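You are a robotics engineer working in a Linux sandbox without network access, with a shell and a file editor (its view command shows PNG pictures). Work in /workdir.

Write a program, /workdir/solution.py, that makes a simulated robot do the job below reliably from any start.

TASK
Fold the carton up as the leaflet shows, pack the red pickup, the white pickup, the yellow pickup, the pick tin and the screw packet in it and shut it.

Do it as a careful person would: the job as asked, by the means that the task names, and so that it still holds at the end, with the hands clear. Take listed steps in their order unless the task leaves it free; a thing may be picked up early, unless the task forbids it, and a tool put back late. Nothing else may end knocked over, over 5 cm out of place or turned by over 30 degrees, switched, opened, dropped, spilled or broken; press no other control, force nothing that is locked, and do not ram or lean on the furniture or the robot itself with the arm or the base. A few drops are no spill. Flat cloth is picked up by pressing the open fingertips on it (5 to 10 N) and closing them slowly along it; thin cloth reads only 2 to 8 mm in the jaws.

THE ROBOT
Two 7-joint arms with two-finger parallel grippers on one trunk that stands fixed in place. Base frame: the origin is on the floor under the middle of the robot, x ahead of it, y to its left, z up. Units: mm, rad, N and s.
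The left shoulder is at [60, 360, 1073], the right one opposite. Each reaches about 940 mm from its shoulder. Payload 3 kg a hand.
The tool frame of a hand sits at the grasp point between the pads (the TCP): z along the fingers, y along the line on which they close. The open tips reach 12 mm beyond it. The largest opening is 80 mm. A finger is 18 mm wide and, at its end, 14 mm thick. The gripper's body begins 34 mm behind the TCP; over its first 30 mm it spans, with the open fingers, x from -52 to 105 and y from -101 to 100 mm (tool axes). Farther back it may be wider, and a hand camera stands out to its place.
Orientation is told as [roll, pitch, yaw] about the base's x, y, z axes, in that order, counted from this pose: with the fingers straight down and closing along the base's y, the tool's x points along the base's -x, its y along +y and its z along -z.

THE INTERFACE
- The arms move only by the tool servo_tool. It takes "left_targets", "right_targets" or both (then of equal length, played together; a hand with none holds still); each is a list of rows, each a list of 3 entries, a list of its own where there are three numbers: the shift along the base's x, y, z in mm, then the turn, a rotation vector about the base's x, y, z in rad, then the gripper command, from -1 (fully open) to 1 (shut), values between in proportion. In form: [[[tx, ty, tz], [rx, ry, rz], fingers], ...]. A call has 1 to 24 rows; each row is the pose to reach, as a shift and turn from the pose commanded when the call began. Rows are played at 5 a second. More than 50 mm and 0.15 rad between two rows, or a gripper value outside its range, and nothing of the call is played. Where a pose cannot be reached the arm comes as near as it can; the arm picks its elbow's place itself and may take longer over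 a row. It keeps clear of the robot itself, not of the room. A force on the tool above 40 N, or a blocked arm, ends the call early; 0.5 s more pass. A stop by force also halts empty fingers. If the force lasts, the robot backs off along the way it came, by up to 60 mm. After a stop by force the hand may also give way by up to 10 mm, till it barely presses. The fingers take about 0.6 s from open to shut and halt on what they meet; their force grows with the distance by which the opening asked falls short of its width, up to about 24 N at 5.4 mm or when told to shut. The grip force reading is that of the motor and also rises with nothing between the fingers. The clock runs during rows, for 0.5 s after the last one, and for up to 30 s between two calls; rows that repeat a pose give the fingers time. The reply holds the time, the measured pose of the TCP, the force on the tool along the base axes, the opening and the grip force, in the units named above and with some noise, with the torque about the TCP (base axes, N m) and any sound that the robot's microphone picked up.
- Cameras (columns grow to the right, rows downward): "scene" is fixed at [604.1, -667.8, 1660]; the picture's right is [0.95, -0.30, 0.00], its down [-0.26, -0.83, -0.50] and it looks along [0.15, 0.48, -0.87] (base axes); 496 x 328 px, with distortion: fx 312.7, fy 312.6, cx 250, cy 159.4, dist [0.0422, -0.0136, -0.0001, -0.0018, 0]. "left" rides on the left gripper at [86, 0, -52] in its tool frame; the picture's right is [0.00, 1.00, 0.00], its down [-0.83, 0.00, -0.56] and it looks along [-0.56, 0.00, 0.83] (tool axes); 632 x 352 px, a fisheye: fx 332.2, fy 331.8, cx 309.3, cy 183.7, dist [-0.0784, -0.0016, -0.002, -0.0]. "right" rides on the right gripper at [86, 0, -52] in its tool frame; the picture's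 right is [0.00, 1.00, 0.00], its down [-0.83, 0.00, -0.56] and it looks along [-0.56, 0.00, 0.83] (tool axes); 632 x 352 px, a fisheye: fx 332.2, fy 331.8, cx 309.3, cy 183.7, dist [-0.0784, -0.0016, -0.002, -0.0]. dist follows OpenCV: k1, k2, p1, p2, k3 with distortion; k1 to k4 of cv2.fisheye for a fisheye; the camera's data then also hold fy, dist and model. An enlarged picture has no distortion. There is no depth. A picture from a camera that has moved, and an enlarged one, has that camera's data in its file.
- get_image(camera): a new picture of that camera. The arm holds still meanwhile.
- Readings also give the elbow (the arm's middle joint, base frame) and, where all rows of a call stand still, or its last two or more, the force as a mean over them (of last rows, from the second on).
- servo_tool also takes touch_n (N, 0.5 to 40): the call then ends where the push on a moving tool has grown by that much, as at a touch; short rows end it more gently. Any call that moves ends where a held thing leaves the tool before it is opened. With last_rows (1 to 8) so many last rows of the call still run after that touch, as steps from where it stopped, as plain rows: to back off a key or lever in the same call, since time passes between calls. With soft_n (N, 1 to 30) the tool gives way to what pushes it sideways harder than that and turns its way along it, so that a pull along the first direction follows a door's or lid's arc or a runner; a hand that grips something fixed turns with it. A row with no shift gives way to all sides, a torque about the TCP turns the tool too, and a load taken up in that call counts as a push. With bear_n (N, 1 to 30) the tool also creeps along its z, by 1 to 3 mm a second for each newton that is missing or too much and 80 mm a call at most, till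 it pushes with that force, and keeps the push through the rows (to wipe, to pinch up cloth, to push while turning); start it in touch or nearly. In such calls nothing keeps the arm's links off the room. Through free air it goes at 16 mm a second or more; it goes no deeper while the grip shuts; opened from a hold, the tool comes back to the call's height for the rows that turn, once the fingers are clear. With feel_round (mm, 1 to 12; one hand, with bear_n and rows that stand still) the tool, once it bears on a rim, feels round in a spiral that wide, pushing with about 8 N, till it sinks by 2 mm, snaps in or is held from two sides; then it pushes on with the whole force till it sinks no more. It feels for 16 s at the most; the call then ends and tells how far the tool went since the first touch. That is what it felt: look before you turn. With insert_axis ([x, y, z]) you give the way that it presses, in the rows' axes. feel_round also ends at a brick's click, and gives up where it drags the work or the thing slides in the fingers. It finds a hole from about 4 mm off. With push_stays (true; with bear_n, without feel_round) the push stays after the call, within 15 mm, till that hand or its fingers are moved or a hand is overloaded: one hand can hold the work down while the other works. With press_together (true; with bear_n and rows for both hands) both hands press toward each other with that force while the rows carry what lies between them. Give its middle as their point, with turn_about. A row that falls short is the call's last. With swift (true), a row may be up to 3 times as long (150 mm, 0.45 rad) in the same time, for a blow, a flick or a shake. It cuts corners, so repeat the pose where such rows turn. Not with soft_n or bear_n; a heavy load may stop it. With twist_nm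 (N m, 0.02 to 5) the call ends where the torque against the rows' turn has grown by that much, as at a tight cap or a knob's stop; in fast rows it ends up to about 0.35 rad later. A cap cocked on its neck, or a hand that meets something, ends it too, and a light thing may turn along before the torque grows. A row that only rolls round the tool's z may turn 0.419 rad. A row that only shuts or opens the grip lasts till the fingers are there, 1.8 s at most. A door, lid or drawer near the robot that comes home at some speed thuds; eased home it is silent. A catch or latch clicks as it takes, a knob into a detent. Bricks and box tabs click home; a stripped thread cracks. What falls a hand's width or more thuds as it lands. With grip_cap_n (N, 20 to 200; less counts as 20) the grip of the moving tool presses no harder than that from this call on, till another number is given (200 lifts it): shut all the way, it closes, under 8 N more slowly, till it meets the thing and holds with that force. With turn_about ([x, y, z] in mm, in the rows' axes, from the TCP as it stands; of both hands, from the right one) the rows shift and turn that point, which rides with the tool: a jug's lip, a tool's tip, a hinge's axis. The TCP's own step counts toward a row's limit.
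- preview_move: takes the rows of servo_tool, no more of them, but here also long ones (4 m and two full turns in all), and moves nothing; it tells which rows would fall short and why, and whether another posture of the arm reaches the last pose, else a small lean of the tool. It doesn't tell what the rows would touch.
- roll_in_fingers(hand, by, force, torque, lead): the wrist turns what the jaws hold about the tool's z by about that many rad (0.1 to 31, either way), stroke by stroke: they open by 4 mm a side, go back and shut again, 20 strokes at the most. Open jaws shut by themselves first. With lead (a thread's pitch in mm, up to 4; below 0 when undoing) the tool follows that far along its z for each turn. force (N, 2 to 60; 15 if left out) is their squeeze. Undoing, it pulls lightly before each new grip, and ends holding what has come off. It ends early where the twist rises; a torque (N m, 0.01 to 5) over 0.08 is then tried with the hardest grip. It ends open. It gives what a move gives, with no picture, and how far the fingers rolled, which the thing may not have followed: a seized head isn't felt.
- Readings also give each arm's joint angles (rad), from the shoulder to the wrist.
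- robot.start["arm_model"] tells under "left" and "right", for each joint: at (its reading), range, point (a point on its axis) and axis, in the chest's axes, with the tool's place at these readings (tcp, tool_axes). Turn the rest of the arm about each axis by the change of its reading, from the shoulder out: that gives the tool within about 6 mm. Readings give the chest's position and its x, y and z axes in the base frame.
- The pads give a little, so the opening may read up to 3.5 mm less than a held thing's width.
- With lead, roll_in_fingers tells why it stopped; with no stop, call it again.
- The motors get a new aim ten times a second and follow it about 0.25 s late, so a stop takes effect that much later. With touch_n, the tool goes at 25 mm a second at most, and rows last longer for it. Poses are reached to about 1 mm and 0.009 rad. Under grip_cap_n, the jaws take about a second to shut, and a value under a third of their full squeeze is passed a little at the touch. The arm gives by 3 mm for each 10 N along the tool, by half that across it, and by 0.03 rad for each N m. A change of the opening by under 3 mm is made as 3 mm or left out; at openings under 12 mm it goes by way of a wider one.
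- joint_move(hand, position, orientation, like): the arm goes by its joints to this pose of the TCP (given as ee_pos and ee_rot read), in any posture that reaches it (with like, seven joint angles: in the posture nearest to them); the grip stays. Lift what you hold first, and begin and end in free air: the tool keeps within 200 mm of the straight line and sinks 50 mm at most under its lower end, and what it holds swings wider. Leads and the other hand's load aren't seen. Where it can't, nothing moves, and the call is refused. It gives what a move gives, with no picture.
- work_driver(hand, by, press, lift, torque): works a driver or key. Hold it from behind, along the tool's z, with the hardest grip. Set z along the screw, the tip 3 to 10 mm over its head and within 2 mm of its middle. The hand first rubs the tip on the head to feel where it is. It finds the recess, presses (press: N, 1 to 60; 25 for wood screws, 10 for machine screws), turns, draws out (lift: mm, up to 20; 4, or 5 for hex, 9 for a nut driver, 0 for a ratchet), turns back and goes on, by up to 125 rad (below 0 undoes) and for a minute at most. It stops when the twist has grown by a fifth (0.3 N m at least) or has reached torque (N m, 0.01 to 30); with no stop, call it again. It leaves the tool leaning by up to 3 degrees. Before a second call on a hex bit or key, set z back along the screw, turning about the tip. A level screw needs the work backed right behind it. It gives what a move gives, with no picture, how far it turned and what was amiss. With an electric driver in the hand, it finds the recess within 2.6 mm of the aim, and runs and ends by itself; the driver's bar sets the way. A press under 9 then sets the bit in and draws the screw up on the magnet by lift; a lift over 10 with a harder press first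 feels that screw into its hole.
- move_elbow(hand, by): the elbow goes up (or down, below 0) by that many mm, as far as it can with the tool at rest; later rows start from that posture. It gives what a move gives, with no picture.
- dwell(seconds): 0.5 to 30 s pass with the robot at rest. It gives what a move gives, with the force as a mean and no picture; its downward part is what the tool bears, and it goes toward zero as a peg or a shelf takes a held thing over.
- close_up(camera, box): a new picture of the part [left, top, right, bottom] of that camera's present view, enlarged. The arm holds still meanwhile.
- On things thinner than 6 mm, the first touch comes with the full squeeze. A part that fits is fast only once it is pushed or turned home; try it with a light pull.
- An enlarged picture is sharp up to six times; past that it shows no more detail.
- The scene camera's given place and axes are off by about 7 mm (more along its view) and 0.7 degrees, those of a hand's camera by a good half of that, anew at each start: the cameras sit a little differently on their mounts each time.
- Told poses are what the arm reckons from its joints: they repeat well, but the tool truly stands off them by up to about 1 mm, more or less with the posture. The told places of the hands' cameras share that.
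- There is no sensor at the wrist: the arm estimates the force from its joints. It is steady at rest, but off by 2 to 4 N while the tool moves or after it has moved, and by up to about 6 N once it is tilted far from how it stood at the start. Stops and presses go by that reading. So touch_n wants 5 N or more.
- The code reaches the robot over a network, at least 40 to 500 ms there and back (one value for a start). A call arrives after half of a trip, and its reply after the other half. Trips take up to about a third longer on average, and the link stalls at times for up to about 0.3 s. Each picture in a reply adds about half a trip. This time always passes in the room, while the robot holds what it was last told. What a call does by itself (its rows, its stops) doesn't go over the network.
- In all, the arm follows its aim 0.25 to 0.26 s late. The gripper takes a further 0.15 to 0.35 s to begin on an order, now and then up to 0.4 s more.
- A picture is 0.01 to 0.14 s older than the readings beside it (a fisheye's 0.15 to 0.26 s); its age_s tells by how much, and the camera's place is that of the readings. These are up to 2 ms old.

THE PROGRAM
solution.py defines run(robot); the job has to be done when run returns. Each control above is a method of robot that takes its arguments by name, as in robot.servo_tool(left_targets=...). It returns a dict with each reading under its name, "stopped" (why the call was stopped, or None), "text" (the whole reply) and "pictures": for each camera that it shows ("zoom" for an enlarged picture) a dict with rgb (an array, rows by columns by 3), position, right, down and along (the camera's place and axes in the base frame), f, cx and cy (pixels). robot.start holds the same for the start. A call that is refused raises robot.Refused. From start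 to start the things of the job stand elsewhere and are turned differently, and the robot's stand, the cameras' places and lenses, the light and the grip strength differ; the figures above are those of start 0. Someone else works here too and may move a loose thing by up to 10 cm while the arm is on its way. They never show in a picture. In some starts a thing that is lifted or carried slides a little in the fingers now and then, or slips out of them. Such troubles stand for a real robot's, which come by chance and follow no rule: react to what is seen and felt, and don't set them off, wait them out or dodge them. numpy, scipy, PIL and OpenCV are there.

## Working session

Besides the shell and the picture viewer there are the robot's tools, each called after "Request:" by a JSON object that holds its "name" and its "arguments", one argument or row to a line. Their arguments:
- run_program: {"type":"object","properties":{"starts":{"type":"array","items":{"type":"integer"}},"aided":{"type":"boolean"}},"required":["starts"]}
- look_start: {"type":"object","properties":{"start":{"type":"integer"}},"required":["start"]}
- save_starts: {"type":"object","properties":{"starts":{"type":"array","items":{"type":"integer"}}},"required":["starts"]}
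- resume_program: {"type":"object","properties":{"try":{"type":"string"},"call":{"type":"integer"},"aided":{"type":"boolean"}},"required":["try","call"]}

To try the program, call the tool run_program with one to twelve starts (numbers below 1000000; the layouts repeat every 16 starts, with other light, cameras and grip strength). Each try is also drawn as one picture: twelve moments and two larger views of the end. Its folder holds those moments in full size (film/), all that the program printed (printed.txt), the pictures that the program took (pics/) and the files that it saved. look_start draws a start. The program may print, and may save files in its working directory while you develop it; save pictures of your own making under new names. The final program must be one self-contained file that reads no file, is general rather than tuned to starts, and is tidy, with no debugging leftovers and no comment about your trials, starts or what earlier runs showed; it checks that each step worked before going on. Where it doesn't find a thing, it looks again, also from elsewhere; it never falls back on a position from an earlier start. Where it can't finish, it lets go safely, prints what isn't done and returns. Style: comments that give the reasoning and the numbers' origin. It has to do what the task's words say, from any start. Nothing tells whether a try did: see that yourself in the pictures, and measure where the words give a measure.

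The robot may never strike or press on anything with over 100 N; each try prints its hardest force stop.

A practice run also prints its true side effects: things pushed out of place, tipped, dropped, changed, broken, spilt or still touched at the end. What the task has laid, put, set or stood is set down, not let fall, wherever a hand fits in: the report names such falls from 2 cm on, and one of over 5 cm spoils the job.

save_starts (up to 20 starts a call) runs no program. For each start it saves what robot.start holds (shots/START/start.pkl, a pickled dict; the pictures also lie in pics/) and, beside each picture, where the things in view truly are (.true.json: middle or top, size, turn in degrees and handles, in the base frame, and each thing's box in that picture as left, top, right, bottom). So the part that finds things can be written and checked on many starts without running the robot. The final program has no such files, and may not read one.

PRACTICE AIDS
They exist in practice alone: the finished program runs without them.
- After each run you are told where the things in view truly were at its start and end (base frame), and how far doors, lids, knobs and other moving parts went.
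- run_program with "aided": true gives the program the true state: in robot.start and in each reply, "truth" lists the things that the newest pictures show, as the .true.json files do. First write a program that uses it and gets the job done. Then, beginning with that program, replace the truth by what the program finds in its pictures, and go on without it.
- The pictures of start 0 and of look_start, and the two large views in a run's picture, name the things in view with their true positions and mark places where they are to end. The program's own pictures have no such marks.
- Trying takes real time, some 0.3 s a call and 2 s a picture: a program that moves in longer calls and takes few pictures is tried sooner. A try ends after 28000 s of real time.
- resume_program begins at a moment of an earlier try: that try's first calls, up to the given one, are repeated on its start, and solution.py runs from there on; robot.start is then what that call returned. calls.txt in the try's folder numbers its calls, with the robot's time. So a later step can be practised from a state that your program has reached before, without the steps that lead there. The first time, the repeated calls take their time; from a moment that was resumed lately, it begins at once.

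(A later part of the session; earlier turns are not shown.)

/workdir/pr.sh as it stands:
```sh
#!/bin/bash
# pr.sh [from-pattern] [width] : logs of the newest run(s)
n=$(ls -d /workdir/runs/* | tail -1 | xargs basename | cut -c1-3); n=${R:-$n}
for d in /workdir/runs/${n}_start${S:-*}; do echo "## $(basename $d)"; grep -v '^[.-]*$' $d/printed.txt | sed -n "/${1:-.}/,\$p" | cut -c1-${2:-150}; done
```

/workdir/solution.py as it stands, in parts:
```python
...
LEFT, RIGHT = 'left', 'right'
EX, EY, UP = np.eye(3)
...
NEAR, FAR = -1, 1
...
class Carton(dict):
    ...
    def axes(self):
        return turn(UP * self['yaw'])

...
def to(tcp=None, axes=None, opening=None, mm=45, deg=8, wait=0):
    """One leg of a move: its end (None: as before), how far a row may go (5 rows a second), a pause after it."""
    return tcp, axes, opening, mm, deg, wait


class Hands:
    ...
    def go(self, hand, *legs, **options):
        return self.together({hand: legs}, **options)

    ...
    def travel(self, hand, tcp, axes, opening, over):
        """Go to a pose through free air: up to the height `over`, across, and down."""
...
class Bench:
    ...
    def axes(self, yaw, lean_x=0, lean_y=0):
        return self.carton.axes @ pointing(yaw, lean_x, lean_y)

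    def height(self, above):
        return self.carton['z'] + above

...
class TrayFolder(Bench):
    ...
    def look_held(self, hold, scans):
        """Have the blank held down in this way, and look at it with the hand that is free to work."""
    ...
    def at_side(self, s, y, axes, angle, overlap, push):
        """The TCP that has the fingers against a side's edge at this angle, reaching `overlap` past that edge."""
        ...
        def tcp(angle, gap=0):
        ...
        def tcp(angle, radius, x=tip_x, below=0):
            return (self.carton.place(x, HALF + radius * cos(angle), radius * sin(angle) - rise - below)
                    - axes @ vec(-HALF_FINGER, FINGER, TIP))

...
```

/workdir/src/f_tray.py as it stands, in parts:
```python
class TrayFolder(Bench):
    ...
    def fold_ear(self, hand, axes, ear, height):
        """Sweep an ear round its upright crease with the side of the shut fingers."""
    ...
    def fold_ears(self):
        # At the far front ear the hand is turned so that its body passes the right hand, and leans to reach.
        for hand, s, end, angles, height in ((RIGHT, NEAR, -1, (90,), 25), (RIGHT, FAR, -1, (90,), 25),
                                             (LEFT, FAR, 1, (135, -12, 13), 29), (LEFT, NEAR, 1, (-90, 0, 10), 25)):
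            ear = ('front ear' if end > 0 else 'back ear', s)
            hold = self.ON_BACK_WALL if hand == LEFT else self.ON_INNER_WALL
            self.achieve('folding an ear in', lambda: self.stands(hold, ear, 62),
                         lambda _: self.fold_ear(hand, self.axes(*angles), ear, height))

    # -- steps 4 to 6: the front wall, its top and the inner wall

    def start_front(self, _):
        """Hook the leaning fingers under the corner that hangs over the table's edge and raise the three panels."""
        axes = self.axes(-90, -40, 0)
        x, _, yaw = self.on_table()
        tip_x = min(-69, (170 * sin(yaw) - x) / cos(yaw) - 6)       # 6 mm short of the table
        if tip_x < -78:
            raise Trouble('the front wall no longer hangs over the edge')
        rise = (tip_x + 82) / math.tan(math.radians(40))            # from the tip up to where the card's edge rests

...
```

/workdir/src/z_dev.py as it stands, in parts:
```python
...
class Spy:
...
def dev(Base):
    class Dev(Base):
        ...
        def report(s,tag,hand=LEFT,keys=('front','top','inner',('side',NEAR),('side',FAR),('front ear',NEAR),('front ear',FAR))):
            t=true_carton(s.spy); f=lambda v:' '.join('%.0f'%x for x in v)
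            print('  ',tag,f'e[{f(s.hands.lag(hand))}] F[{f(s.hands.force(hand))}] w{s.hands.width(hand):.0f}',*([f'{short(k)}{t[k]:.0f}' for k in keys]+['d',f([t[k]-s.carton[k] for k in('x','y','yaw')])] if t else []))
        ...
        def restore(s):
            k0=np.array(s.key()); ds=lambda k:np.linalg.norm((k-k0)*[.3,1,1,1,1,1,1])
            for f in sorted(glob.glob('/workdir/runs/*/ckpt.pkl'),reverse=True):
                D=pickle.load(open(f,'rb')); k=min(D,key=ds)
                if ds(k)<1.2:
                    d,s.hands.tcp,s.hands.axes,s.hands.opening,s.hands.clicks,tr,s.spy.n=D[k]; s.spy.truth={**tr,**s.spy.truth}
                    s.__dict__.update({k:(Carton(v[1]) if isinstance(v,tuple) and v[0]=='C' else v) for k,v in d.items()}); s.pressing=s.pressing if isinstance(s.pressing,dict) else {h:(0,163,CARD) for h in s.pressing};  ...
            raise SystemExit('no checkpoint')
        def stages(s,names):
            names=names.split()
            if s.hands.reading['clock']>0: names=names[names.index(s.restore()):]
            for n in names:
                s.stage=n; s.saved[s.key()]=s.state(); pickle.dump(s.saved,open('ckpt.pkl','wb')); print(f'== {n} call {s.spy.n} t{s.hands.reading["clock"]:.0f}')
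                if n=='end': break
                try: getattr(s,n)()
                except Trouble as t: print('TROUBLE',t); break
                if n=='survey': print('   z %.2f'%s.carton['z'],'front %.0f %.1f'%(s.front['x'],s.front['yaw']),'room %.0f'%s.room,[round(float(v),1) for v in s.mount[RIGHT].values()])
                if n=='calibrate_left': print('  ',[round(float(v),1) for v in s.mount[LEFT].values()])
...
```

```bash
cd /workdir && cat p5.py; echo ------; cat p2.py; ls runs | tail -12; ls pics v | head -40
```

```text
def on_lid(W,C,a,l,s,x,yaw,lean,w=76):
    """the +y finger's tip on the lid's outer face"""
    R=C@ori(yaw,0,lean); n=C@e3(a+l+90)
    P=np.array([R@A(i,w/2+j,12.6) for i in(-9,9) for j in(0,13.6)]); o=P.mean(0); o=o+n*((P@n).max()-o@n)
    return W(*(lidpt(a,l,s)+x*EX))-n*1.5-o,R,G(w)
def astride(W,C,phi,gap=0,zr=38,w=76):
    """rear finger behind the back wall at height zr, front finger on the lid at elevation phi"""
    lam=phi+math.degrees(math.asin((1.5-(1.5+gap)*sin(phi)+(51-zr)*cos(phi))/w)); R=C@ori(0,0,-lam)
    return W(0,-88-gap,zr)-R@A(0,-w/2,12.6),R,G(w)
def steady2(b,F=10):
    c,C,W=frame(b); R=C@ori(-90,0,28); p=W(0,88,52.5)-R@A(-3,0,12.6)
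    b.go(L,p+UP*35,R,-1); b.go(L,p+UP*5,v=15); b.go(L,p-UP*F*.6,v=2); s2(b,L,'steady')
def shut2(b):
    c,C,W=frame(b); tell=lambda k:s2(b,Rt,f'{k} BW{bw(b)}'); at=lambda *k:on_lid(W,C,*k)
    p,R,g=at(26,3,142,-45,90,-48); b.go(Rt,p-R[:,2]*50,R,g); b.go(Rt,p,v=20)
    b.play({Rt:[at(a,l,142,-45,90,-48) for a,l in((35,4),(50,8),(65,10),(78,14),(88,22))]},v=12); tell('70')
    b.play({Rt:[at(88,22+4*t,142,-45*(1-t),90*(1-t),-48) for t in np.linspace(0,1,7)]},v=12); tell('turned')
    b.play({Rt:[at(89,26+14*t,142-72*t,0,0,-48-3*t) for t in np.linspace(0,1,5)]},v=8); tell('slid')
    b.play({Rt:[astride(W,C,47,6,42)]},v=4,w=.04); tell('47')
    free(b,L,5); b.go(L,W(0,150,90),C@ori(-90,0,20),-1); tell('left off')
    b.play({Rt:[astride(W,C,*k) for k in((40,5,41),(32,4,40),(26,2,39),(22,1,38))]},v=3,w=.04); tell('fork'); b.look(L)
    return c,C,W
def tuck2(b,c,C,W):
    tell=lambda k:s2(b,Rt,f'{k} BW{bw(b)}'); at=lambda phi,gap=1:astride(W,C,phi,gap)
    R=C@ori(-90,0,20)
    def edge(phi,lf,r,pre):
        q=lidpt(88,92-phi,162)+r*e3(180-phi+lf)-1.5*e3(270-phi+lf)-A(0,pre,0)
        return W(*q)-R@A(-9,0,12.6),R,-1
    b.go(L,*edge(22,56,32,-20),v=20); b.go(L,*edge(22,56,32,0),v=5); s2(b,L,'at')
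    for k in((72,2),(88,4),(103,6)): b.go(L,*edge(22,k[0],32,k[1]),v=3); s2(b,L,f'{k} BW{bw(b)}')
    b.look(L)
    for phi,lf,r in((17,101,33),(13,98,24),(10,92,17)):
        b.play({Rt:[at(phi-1.5)],L:[edge(phi,lf,r,6)]},v=2,w=.03); tell(phi); s2(b,L)
    b.look(L)
    b.go(L,b.p[L]+C@A(0,25,4),v=3); b.go(L,b.p[L]+C@A(0,50,20)); b.look(L); tell('left off')
    for phi in(4,-1,-4,-7): b.play({Rt:[at(phi)]},v=2,w=.03); tell(phi)
    b.go(Rt,b.p[Rt]+A(0,-5,10),v=2); tell('ease'); b.go(Rt,b.p[Rt]+A(0,-10,60),v=10); tell('off')
    for i in range(2): b.note(b.r.dwell(seconds=20)); b.look(L); tell('wait')
------
def chain(b): return [b.truth['carton '+n]['now'] for n in('front wall','wall top','inner wall')]
def chain_lift(b):
    c,C,W=frame(b); x=-5; h=L; R=C@ori(-90)
    def at(y,z): return W(x,y,z)-R@A(-9,0,12.6)
    b.go(h,at(193,70),R,1); b.go(h,at(193,6),v=30); b.go(h,at(193,-1),v=1.5)
    b.play({h:[(at(189-7,-.7),),(None,),(None,)]},v=2); s2(b,h,'push')
    pol=lambda a,r:(86.5+r*cos(a),r*sin(a)-.7)
    b.go(h,at(*pol(5,95.5)),v=1.5)
    b.play({h:[(at(*pol(*k)),) for k in [(10,95.5),(20,95.5),(30,95),(40,94),(50,93),(60,91),(70,89),(76,88)]]},v=4); s2(b,h,'up')
    b.play({h:[(at(*pol(66,100)),),(at(*pol(50,125)),)]},v=8); s2(b,h,'rest')
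def roll(b):
    c,C,W=frame(b); x=-55; h=L; w=40
    R=C@ori(-90,-11,10); Y=C[:,1]
    def at(y,z,R,w,k=(0,6.8)): return W(x,y,z)-R@A(k[0],-w/2-k[1],12.6),R,G(w)
    def under(a):
        t=np.cumsum(a); e=lambda t:A(cos(t),sin(t))
        return A(86.5,1.5)+49.5*e(t[0])+6*e(t[1])+49*e(t[2])+1.5*e(t[2]-90)-10*e(max(t[2],90))+A(9,-1)
    a0=chain(b); y,z=under(a0)
    b.go(h,*at(y+10,z+50,R,w)); b.go(h,*at(y+10,z,R,w),v=20)
    path=[under(a) for a in [a0]+[a for a in((35,22,8),(49,30,10),(60,30,10),(70,30,8),(80,28,8),(87,28,8)) if sum(a)>sum(a0)+5]]
    b.play({h:[at(*k,R,w) for k in path]},v=5); s2(b,h,'curl')
    for y,z in ((67,77),(66,66),(66,57),(66,49)):
        b.go(h,*at(y,z,R,w),v=4); s2(b,h,f'{z}')
    K=(9,13.6); print(R@A(9,0,0)); x=-62
    b.play({h:[at(60,50,R,w,K),at(43,52,R,w,K)]},v=4); s2(b,h,'slide')
    free(b,Rt,20); b.go(Rt,W(20,-120,150)); s2(b,h,'alone'); 
    Rs=[C@ori(-90*(1-t),-11+3*t,10*(1-t)**2) for t in np.linspace(0,1,10)]
    b.play({h:[at(43,52,Q,w,K) for Q in Rs]},v=8,w=.1); s2(b,h,'pivot'); R=C@ori(0,-5); x=-53
    for y,z,w in ((49,43,40),(49,35,40),(51,28,33),(55,22,28),(55,14,28)):
        b.go(h,*at(y,z,R,w),v=3); s2(b,h,f'{z}')
    p=at(72,11,R,9)[0]
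    b.play({h:[(p,R,1),(p,),(p,),(p,),(p,)]},v=3); s2(b,h,'shut')
    for a in (-7,5,-7):
        if b.last['left_grip_width']<11: break
        b.go(h,p,rv(C[:,0]*math.radians(a))@R,w=.03); b.go(h,p,R,w=.03); s2(b,h,f'roll {a}')
    b.go(h,at(72,-3,R,9)[0],v=2); s2(b,h,f'press')
    b.go(h,g=G(13)); s2(b,h,'ease')
    for z in (-7,):
        b.go(h,at(72,z,R,9)[0],v=2); s2(b,h,f'press {z}')
    b.go(h,p,v=4); b.go(h,p,g=G(40)); b.go(h,p+UP*70); s2(b,h,'open')
def turn(b,yaw1,pivot):
    c,C,W=frame(b); h=Rt; y0=math.degrees(math.atan2(C[1,0],C[0,0])); y0=(y0+90)%360-90
    P=A(0,-90,0); q0=W(*P); q1=A(*pivot,740)
    def at(t):
        Q=Rz(y0+(yaw1-y0)*t); q=q0+(q1-q0)*t-A(25,0,0)*sin(180*t)
        return q+Q@(A(87,-30,38)-P),Q@ori(-90)
    p,R=at(0)
    b.go(h,p+UP*60,R,G(35)); b.go(h,p,v=20); b.go(h,p,g=1); s2(b,h,'pinch')
    b.play({h:[at(t) for t in np.linspace(0,1,19)]},w=.1); s2(b,h,'turned')
    b.go(h,g=G(35)); b.go(h,b.p[h]+UP*70)
def wings(b,F=158):
    c,C,W=frame(b); X=-C[:,0]; D=C@Rz(180)
    hold(b,L,W(35,-262,3),D@ori(-90,-8,18),0,22,60)
    b.go(Rt,W(-125,-220,110),D@ori(135,0,-10),1); b.go(Rt,R=D@ori(180,0,-15))
    c,C,W=frame(b)
    lift(b,Rt,W(-82,-254,0),X,40,D@ori(180,0,-15),62,9)
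    free(b,L,30)
    b.go(Rt,W(-125,-180,110),D@ori(90,0,-4),1)
    hold(b,L,W(0,-290,3),D@ori(-90,0,14),80,22)
    for sg,n in((-1,'right'),(1,'left')):
        b.go(Rt,W(sg*115,-196,110),D@ori(90,0,-4),1); b.look(Rt)
        c,C,W=frame(b)
        over(b,Rt,W(sg*82,-200,0),sg*C[:,0],40,D@ori(90,0,-4),b.truth[f'carton {n} lid wing']['now'],F)
def flap(b,F=140):
    c,C,W=frame(b); D=C@Rz(180); u=-C[:,1]
    free(b,L,70); b.go(L,W(0,-350,90),D@ori(-90),1)
    hold(b,Rt,W(0,-175,3),D@ori(90,0,-3),80,22,60)
    c,C,W=frame(b)
    lift(b,L,W(25,-298,0),u,42,D@ori(-90),62,8)
    b.look(L)
    over(b,L,W(25,-298,0),u,42,D@ori(-90,-4,12),b.truth['carton lid flap']['now'],F)
    free(b,Rt,70)
059_start6
060_start6
061_start15
061_start2
062_start15
063_start2
064_start15
065_start15
066_start15
067_start15
068_start15
069_start15
pics:

v:
a.png
all0.png
all1.png
b.png
```

View /workdir/start0/pics/000_scene.png

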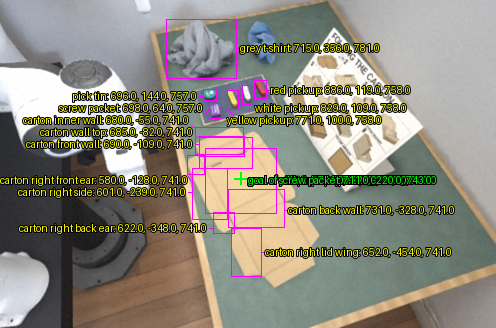

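```bash
cd /workdir && python - <<'E'
s=open('src/z_dev.py').read()
s=s.replace("if s.hands.reading['clock']>0: names=names[names.index(s.restore()):]","if s.hands.reading['clock']>0: r=s.restore(); names=names[names.index(r):] if r in names[:-1] else names")
open('src/z_dev.py','w').write(s)
E
cat > src/x_try.py <<'E'


class Try(TrayFolder):
    def nudge(self):
        K = [('side', NEAR), ('side', FAR), ('front ear', NEAR), ('front ear', FAR), ('back ear', NEAR), ('back ear', FAR)]
        for s in (NEAR, FAR):
            self.look_held(self.ON_INNER_WALL, {('side', s): (60, 100)})
            pose = lambda a, push: self.at_side(s, 0, self.axes(90, 0, -18), a, 12, push)
            self.hands.travel(RIGHT, *pose(self.carton['side', s], -10), 0, self.height(100))
            for top in (90, 96, 104):
                self.hands.go(RIGHT, to(*pose(top, 2), mm=3, wait=3)); self.report(f'at{top}', RIGHT, K)
                self.hands.go(RIGHT, to(*pose(70, -3), mm=5, wait=1)); self.report('off', RIGHT, K)
            self.hands.go(RIGHT, to(self.hands.tcp[RIGHT] + UP * 60))
E
./mk Try "nudge end"; grep -n "def eat" -A3 solution.py | head
```

```text
1069:    def eat(s,r):
1070-        T=[t for t in r.get('truth') or [] if 'centre' in t]
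1071-        if T: s.fresh={t['name'] for t in T}
1072-        for t in T: s.truth[t['name']]=t
```

Request:
{"name": "resume_program", "arguments": {
  "try": "069_start15",
  "call": 152,
  "aided": true
}}

```text
start 15: the program ran to its end; ended at 388 s after 28 calls; force stops 0; side effects: px box inner is still touched; picture: runs/070_start15/film.png
truly, at the start (base frame, mm): carton middle [699.0, -320.0, 741.0], turned 163.0 degrees; red pickup middle [829.0, 22.0, 758.0], turned -86.0 degrees; carton inside top [699.0, -321.0, 743.0], turned 163.0 degrees; white pickup middle [771.0, 15.0, 758.0], turned -95.0 degrees; yellow pickup middle [713.0, 7.0, 758.0], turned -88.0 degrees; pick tin middle [640.0, 54.0, 757.0], turned -80.0 degrees; screw packet middle [639.0, -26.0, 757.0], turned -96.0 degrees; grey t-shirt middle [715.0, 306.0, 781.0], its own corners (two of the hem, then the upper outer ends) [[579.0, 350.0, 742.0], [715.0, 324.0, 741.0], [629.0, 229.0, 743.0], [645.0, 384.0, 741.0]], the middle of its top edge [854.0, 297.0, 749.0], 13% lying open; packing board middle [724.0, 13.0, 744.0], turned -90.0 degrees; carton right back ear middle [560.0, -393.0, 741.0], turned to 0.0 degrees (shut 90.0, open 0.0); carton right side middle [593.0, -287.0, 741.0], turned to 0.0 degrees (shut 90.0, open 0.0); carton right lid wing middle [538.0, -501.0, 741.0], turned to 0.0 degrees (shut 90.0, open 0.0); carton right front ear middle [626.0, -179.0, 741.0], turned to -0.0 degrees (shut 90.0, open 0.0); carton back wall middle [666.0, -426.0, 741.0], turned to -0.0 degrees (shut 90.0, open 0.0); carton inner wall middle [748.0, -160.0, 741.0], turned to 0.0 degrees (shut 90.0, open 0.0); carton lid middle [635.0, -527.0, 741.0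], turned to -0.0 degrees (shut 90.0, open 0.0)
truly, at the end (base frame, mm): carton middle [598.0, -284.0, 742.0], turned -179.0 degrees; red pickup middle [829.0, 22.0, 758.0], turned -86.0 degrees; carton inside top [598.0, -286.0, 743.0], turned -179.0 degrees; white pickup middle [771.0, 15.0, 758.0], turned -95.0 degrees; yellow pickup middle [713.0, 7.0, 758.0], turned -88.0 degrees; pick tin middle [640.0, 54.0, 757.0], turned -80.0 degrees; screw packet middle [639.0, -26.0, 757.0], turned -96.0 degrees; carton inner wall middle [595.0, -117.0, 741.0], turned to 0.7 degrees (shut 90.0, open 0.0); carton wall top middle [596.0, -145.0, 741.0], turned to -0.3 degrees (shut 90.0, open 0.0); carton front wall middle [596.0, -173.0, 742.0], turned to -0.3 degrees (shut 90.0, open 0.0); carton left front ear middle [658.0, -195.0, 770.0], turned to 79.7 degrees (shut 90.0, open 0.0); carton left side middle [687.0, -283.0, 766.0], turned to 82.2 degrees (shut 90.0, open 0.0); carton right front ear middle [535.0, -196.0, 770.0], turned to 78.8 degrees (shut 90.0, open 0.0); carton left back ear middle [661.0, -369.0, 770.0], turned to 84.1 degrees (shut 90.0, open 0.0); carton right side middle [508.0, -285.0, 766.0], turned to 82.1 degrees (shut 90.0, open 0.0); packing board middle [724.0, 13.0, 744.0], turned -90.0 degrees
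truly, parts that move: carton right back ear turns from 90 (shut) to 0 (open) degrees: 0 at the start, -5.6 to 144 on the way, 82.4 at the end; carton right side turns from 90 (shut) to 0 (open) degrees: 0 at the start, 0 to 103.9 on the way, 82.1 at the end; carton right lid wing turns from 90 (shut) to 0 (open) degrees: 0 at the start, 0 to 0 on the way, -0 at the end; carton right front ear turns from 90 (shut) to 0 (open) degrees: -0 at the start, -5.2 to 139.4 on the way, 78.8 at the end; carton back wall turns from 90 (shut) to 0 (open) degrees: -0 at the start, -7.8 to 0.5 on the way, -0 at the end; carton inner wall turns from 90 (shut) to 0 (open) degrees: 0 at the start, 0 to 0.9 on the way, 0.7 at the end; carton lid turns from 90 (shut) to 0 (open) degrees: -0 at the start, -0.7 to 6.1 on the way, -0 at the end; carton wall top turns from 90 (shut) to 0 (open) degrees: -0.5 at the start, -0.5 to 0.3 on the way, -0.3 at the end
-1
   off e[1 0 0] F[-2 -0 -1] w0 Sn82 Sf82 FEn79 FEf80 BEn82 BEf84 d -6 0 -1
== end call 180 t388
---------------------------------------------------------------------------------------------------------------------------------------------------------------------------------------------------------------------------------------------------------------------------------------------------------------------------------------------------------------------------------------------------------------------------------------------------------------------------------------------------------------------------------------------------------------------------------------------------------------------------------------------------------------------------------------------------------------------------------------------------------------------------------------------------------------------------------------------------------------------------------------------------------------------------------------------------------------------------------------------------------------------------------------------------------------------------------------------------------------------------------------------------------------------------------------------------------------------------------------------------------------------------------------------------------------------------------------------------------------------------------------------------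---------------------------------------------------------------------------------------------------------------------------------------------------------------------------------------------------------------------------------------------------------------------------------------------------------------------------------------------------------------------------------------------------------------------------------------------------------------------------------------------------------------------------------------------------------------------------------------------------------------------------------------------------------------------------------------------------------------------------------------------------------------------------------------------------------------------------------------------------------------------------------------------------------------------------------------------------------------------------------------------------------------------------------------------------------------------------------------------
```

```bash
cd /workdir && ./pr.sh
```

```text
## 070_start15
restored 069_start15 end
== nudge call 152 t311
  see159 r q0.96 598 -285 0.4 err 0.5 -0.9 -0.6 Sn76/74 Sf74/73
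   at90 e[-1 0 0] F[-2 2 -1] w0 Sn92 Sf73 FEn79 FEf80 BEn82 BEf84 d -1 1 1
   off e[-0 1 0] F[0 0 0] w0 Sn82 Sf73 FEn79 FEf80 BEn82 BEf84 d -1 1 1
   at96 e[-2 1 -0] F[-7 -1 -0] w0 Sn92 Sf73 FEn79 FEf80 BEn82 BEf84 d 1 1 1
   off e[-1 1 1] F[0 0 1] w0 Sn82 Sf73 FEn79 FEf80 BEn82 BEf84 d 1 1 1
   at104 e[-3 -0 -1] F[-11 -3 2] w0 Sn92 Sf73 FEn79 FEf80 BEn82 BEf84 d 5 2 2
   off e[-1 1 0] F[0 0 0] w0 Sn82 Sf73 FEn79 FEf80 BEn82 BEf84 d 5 2 2
  see171 r q0.97 604 -284 2.0 err 0.6 -1.1 0.0 Sf74/73 Sn83/82
   at90 e[1 1 -0] F[3 1 1] w0 Sn82 Sf91 FEn79 FEf80 BEn82 BEf84 d -1 1 -0
   off e[1 0 1] F[-3 1 -0] w0 Sn82 Sf82 FEn79 FEf80 BEn82 BEf84 d -1 1 -0
   at96 e[2 -1 1] F[4 -2 -0] w0 Sn82 Sf92 FEn79 FEf80 BEn82 BEf84 d -3 1 -0
   off e[1 0 0] F[-1 1 1] w0 Sn82 Sf82 FEn79 FEf80 BEn82 BEf84 d -3 1 -0
   at104 e[3 -1 1] F[7 -1 1] w0 Sn82 Sf92 FEn79 FEf80 BEn82 BEf84 d -7 0 -1
   off e[1 0 0] F[-2 -0 -1] w0 Sn82 Sf82 FEn79 FEf80 BEn82 BEf84 d -6 0 -1
== end call 180 t388
```

```bash
cd /workdir
python - <<'E'
s=open('src/f_tray.py').read()
s=s.replace('''                         lambda _: self.fold_ear(hand, self.axes(*angles), ear, height))
''','''                         lambda _: self.fold_ear(hand, self.axes(*angles), ear, height))

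    def stand_sides(self):
        """A crease stays anywhere in a band of some 12 degrees; the ears' sweeps leave the sides at its low end."""
        self.look_held(self.ON_INNER_WALL, {('side', s): (56, 100) for s in (NEAR, FAR)})
        for s in (NEAR, FAR):
            now, axes = self.carton['side', s], self.axes(90, 0, -18)
            clear = self.at_side(s, 0, axes, now, 12, -10)
            self.hands.travel(RIGHT, *clear, 0, self.height(100))
            self.hands.go(RIGHT, to(*self.at_side(s, 0, axes, 90, 12, 2), mm=3, wait=1), to(*clear, mm=5))
            self.carton['side', s] = 82
''')
open('src/f_tray.py','w').write(s)
E
rm src/x_try.py; ./mk TrayFolder "stand_sides fold_front end"
```

```text
(no output)
```

Request:
{"name": "resume_program", "arguments": {
  "try": "069_start15",
  "call": 152,
  "aided": true
}}

```text
start 15: the program ran to its end; ended at 429 s after 51 calls; force stops 0; side effects: none; picture: runs/071_start15/film.png
truly, at the start (base frame, mm): carton middle [699.0, -320.0, 741.0], turned 163.0 degrees; red pickup middle [829.0, 22.0, 758.0], turned -86.0 degrees; carton inside top [699.0, -321.0, 743.0], turned 163.0 degrees; white pickup middle [771.0, 15.0, 758.0], turned -95.0 degrees; yellow pickup middle [713.0, 7.0, 758.0], turned -88.0 degrees; pick tin middle [640.0, 54.0, 757.0], turned -80.0 degrees; screw packet middle [639.0, -26.0, 757.0], turned -96.0 degrees; grey t-shirt middle [715.0, 306.0, 781.0], its own corners (two of the hem, then the upper outer ends) [[579.0, 350.0, 742.0], [715.0, 324.0, 741.0], [629.0, 229.0, 743.0], [645.0, 384.0, 741.0]], the middle of its top edge [854.0, 297.0, 749.0], 13% lying open; packing board middle [724.0, 13.0, 744.0], turned -90.0 degrees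; carton right back ear middle [560.0, -393.0, 741.0], turned to 0.0 degrees (shut 90.0, open 0.0); carton right side middle [593.0, -287.0, 741.0], turned to 0.0 degrees (shut 90.0, open 0.0); carton right lid wing middle [538.0, -501.0, 741.0], turned to 0.0 degrees (shut 90.0, open 0.0); carton right front ear middle [626.0, -179.0, 741.0], turned to -0.0 degrees (shut 90.0, open 0.0); carton back wall middle [666.0, -426.0, 741.0], turned to -0.0 degrees (shut 90.0, open 0.0); carton inner wall middle [748.0, -160.0, 741.0], turned to 0.0 degrees (shut 90.0, open 0.0); carton lid middle [635.0, -527.0, 741.0], turned to -0.0 degrees (shut 90.0, open 0.0)
truly, at the end (base frame, mm): carton middle [595.0, -283.0, 742.0], turned -180.0 degrees; red pickup middle [829.0, 22.0, 758.0], turned -86.0 degrees; carton inside top [595.0, -285.0, 743.0], turned -180.0 degrees; white pickup middle [771.0, 15.0, 758.0], turned -95.0 degrees; yellow pickup middle [713.0, 7.0, 758.0], turned -88.0 degrees; pick tin middle [640.0, 54.0, 757.0], turned -80.0 degrees; screw packet middle [639.0, -26.0, 757.0], turned -96.0 degrees; carton wall top middle [595.0, -200.0, 791.0], turned to 88.5 degrees (shut 90.0, open 0.0); carton left back ear middle [655.0, -369.0, 766.0], turned to 83.6 degrees (shut 90.0, open 0.0); carton front wall middle [595.0, -196.0, 766.0], turned to 89.4 degrees (shut 90.0, open 0.0); carton inner wall middle [595.0, -203.0, 767.0], turned to 90.6 degrees (shut 90.0, open 0.0); carton left front ear middle [652.0, -199.0, 766.0], turned to 89.6 degrees (shut 90.0, open 0.0); carton back wall middle [596.0, -394.0, 742.0], turned to -0.1 degrees (shut 90.0, open 0.0); carton right back ear middle [536.0, -370.0, 766.0], turned to 81.9 degrees (shut 90.0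, open 0.0); carton right front ear middle [537.0, -200.0, 766.0], turned to 89.6 degrees (shut 90.0, open 0.0); carton lid middle [596.0, -500.0, 741.0], turned to 0.1 degrees (shut 90.0, open 0.0)
truly, parts that move: carton right back ear turns from 90 (shut) to 0 (open) degrees: 0 at the start, 0 to 82.4 on the way, 81.9 at the end; carton right side turns from 90 (shut) to 0 (open) degrees: 0 at the start, 0 to 90.4 on the way, 89.2 at the end; carton right lid wing turns from 90 (shut) to 0 (open) degrees: 0 at the start, 0 to 0 on the way, -0 at the end; carton right front ear turns from 90 (shut) to 0 (open) degrees: -0 at the start, -0 to 106.5 on the way, 89.6 at the end; carton back wall turns from 90 (shut) to 0 (open) degrees: -0 at the start, -0.1 to 0.2 on the way, -0.1 at the end; carton inner wall turns from 90 (shut) to 0 (open) degrees: 0 at the start, 0 to 106.7 on the way, 90.6 at the end; carton lid turns from 90 (shut) to 0 (open) degrees: -0 at the start, -0 to 0.4 on the way, 0.1 at the end; carton left back ear turns from 90 (shut) to 0 (open) degrees: 84.2 at the start, 83.6 to 84.2 on the way, 83.6 at the end
.3 err 1.0 1.0 -0.3 FR79/89 TO97/88 IN91/91 Sn90/89 Sf91/89 FEn85/90 FEf85/90
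== end call 203 t429
---------------------------------------------------------------------------------------------------------------------------------------------------------------------------------------------------------------------------------------------------------------------------------------------------------------------------------------------------------------------------------------------------------------------------------------------------------------------------------------------------------------------------------------------------------------------------------------------------------------------------------------------------------------------------------------------------------------------------------------------------------------------------------------------------------------------------------------------------------------------------------------------------------------------------------------------------------------------------------------------------------------------------------------------------------------------------------------------------------------------------------------------------------------------------------------------------------------------------------------------------------------------------------------------------------------------------------------------------------------------------------------------------------------------------------------------------------------------------------------------------------------------------------------------------------------------------------------------------------------------------------------------------------------------------------------------------------------------------------------------------------------------------------------------------------------------------------------------------------------------------------------------------------------------------------------------------------------------------------------------------------------------------------------------------------------------------------------------------------------------------------------------------------------------------------------------------------------------------------------------------------------------------------------------------------------------------------------------------------------------------------------------------------------------------------------------------------------------------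---------------------
```

```bash
cd /workdir && ./pr.sh
```

```text
## 071_start15
restored 070_start15 nudge
== stand_sides call 152 t311
  see159 r q0.97 598 -284 0.4 err 0.7 -0.5 -0.6 Sn75/74 Sf74/73
== fold_front call 163 t338
  see172 l q0.86 598 -284 0.1 err 0.8 0.3 -0.9 FR0/-0 TO-1/-0 IN-1/0 Sn83/82 Sf84/82
  see179 l q0.83 598 -284 -0.2 err 0.1 0.4 -0.2 FR28/30 TO3/1 IN1/1 Sn82/79 Sf81/80
   curl e[0 0 -0] F[3 6 -0] w40 FR94 TO12 IN10 Sn79 Sf78 FEn106 FEf108 d -0 -0 0
   77 e[0 -2 5] F[2 2 7] w39 FR94 TO27 IN13 Sn79 Sf78 FEn106 FEf106 d -0 -0 0
   66 e[0 -3 6] F[2 -2 8] w40 FR92 TO42 IN13 Sn79 Sf78 FEn102 FEf101 d -0 -0 0
   57 e[0 -2 5] F[0 0 8] w39 FR87 TO63 IN14 Sn79 Sf82 FEn98 FEf98 d -0 -0 0
   49 e[0 -3 8] F[-1 -2 12] w40 FR85 TO74 IN13 Sn79 Sf85 FEn98 FEf98 d -0 -0 0
   pivot e[1 -0 1] F[4 0 4] w40 FR90 TO82 IN9 Sn88 Sf88 FEn97 FEf97 d -1 -2 1
   43 e[1 -1 5] F[3 0 8] w40 FR91 TO88 IN15 Sn90 Sf90 FEn97 FEf97 d -2 -2 1
   35 e[1 -1 4] F[1 2 9] w40 FR91 TO98 IN21 Sn90 Sf90 FEn92 FEf92 d -2 -2 1
   28 e[0 -2 3] F[3 -1 7] w33 FR90 TO98 IN34 Sn90 Sf90 FEn91 FEf90 d -2 1 1
   22 e[0 -1 3] F[2 -1 7] w28 FR90 TO98 IN46 Sn90 Sf90 FEn90 FEf90 d -2 2 1
   14 e[0 -1 2] F[2 1 7] w29 FR90 TO98 IN52 Sn90 Sf90 FEn90 FEf90 d -2 3 1
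   shut e[0 -2 4] F[2 -3 7] w20 FR89 TO86 IN77 Sn89 Sf89 FEn90 FEf90 d -3 3 0
   rock -7 e[1 -1 3] F[1 3 6] w9 FR90 TO74 IN107 Sn88 Sf88 FEn90 FEf90 d -3 -0 0
   press e[1 -1 13] F[-3 8 23] w9 FR90 TO74 IN106 Sn88 Sf88 FEn90 FEf90 d -3 -1 0
   NOTE heard: click, click
   press more e[1 -3 14] F[-3 6 26] w14 FR90 TO88 IN91 Sn89 Sf89 FEn90 FEf90 d -3 -0 0
  see203 l q0.86 596 -282 -0.3 err 1.0 1.0 -0.3 FR79/89 TO97/88 IN91/91 Sn90/89 Sf91/89 FEn85/90 FEf85/90
== end call 203 t429
```

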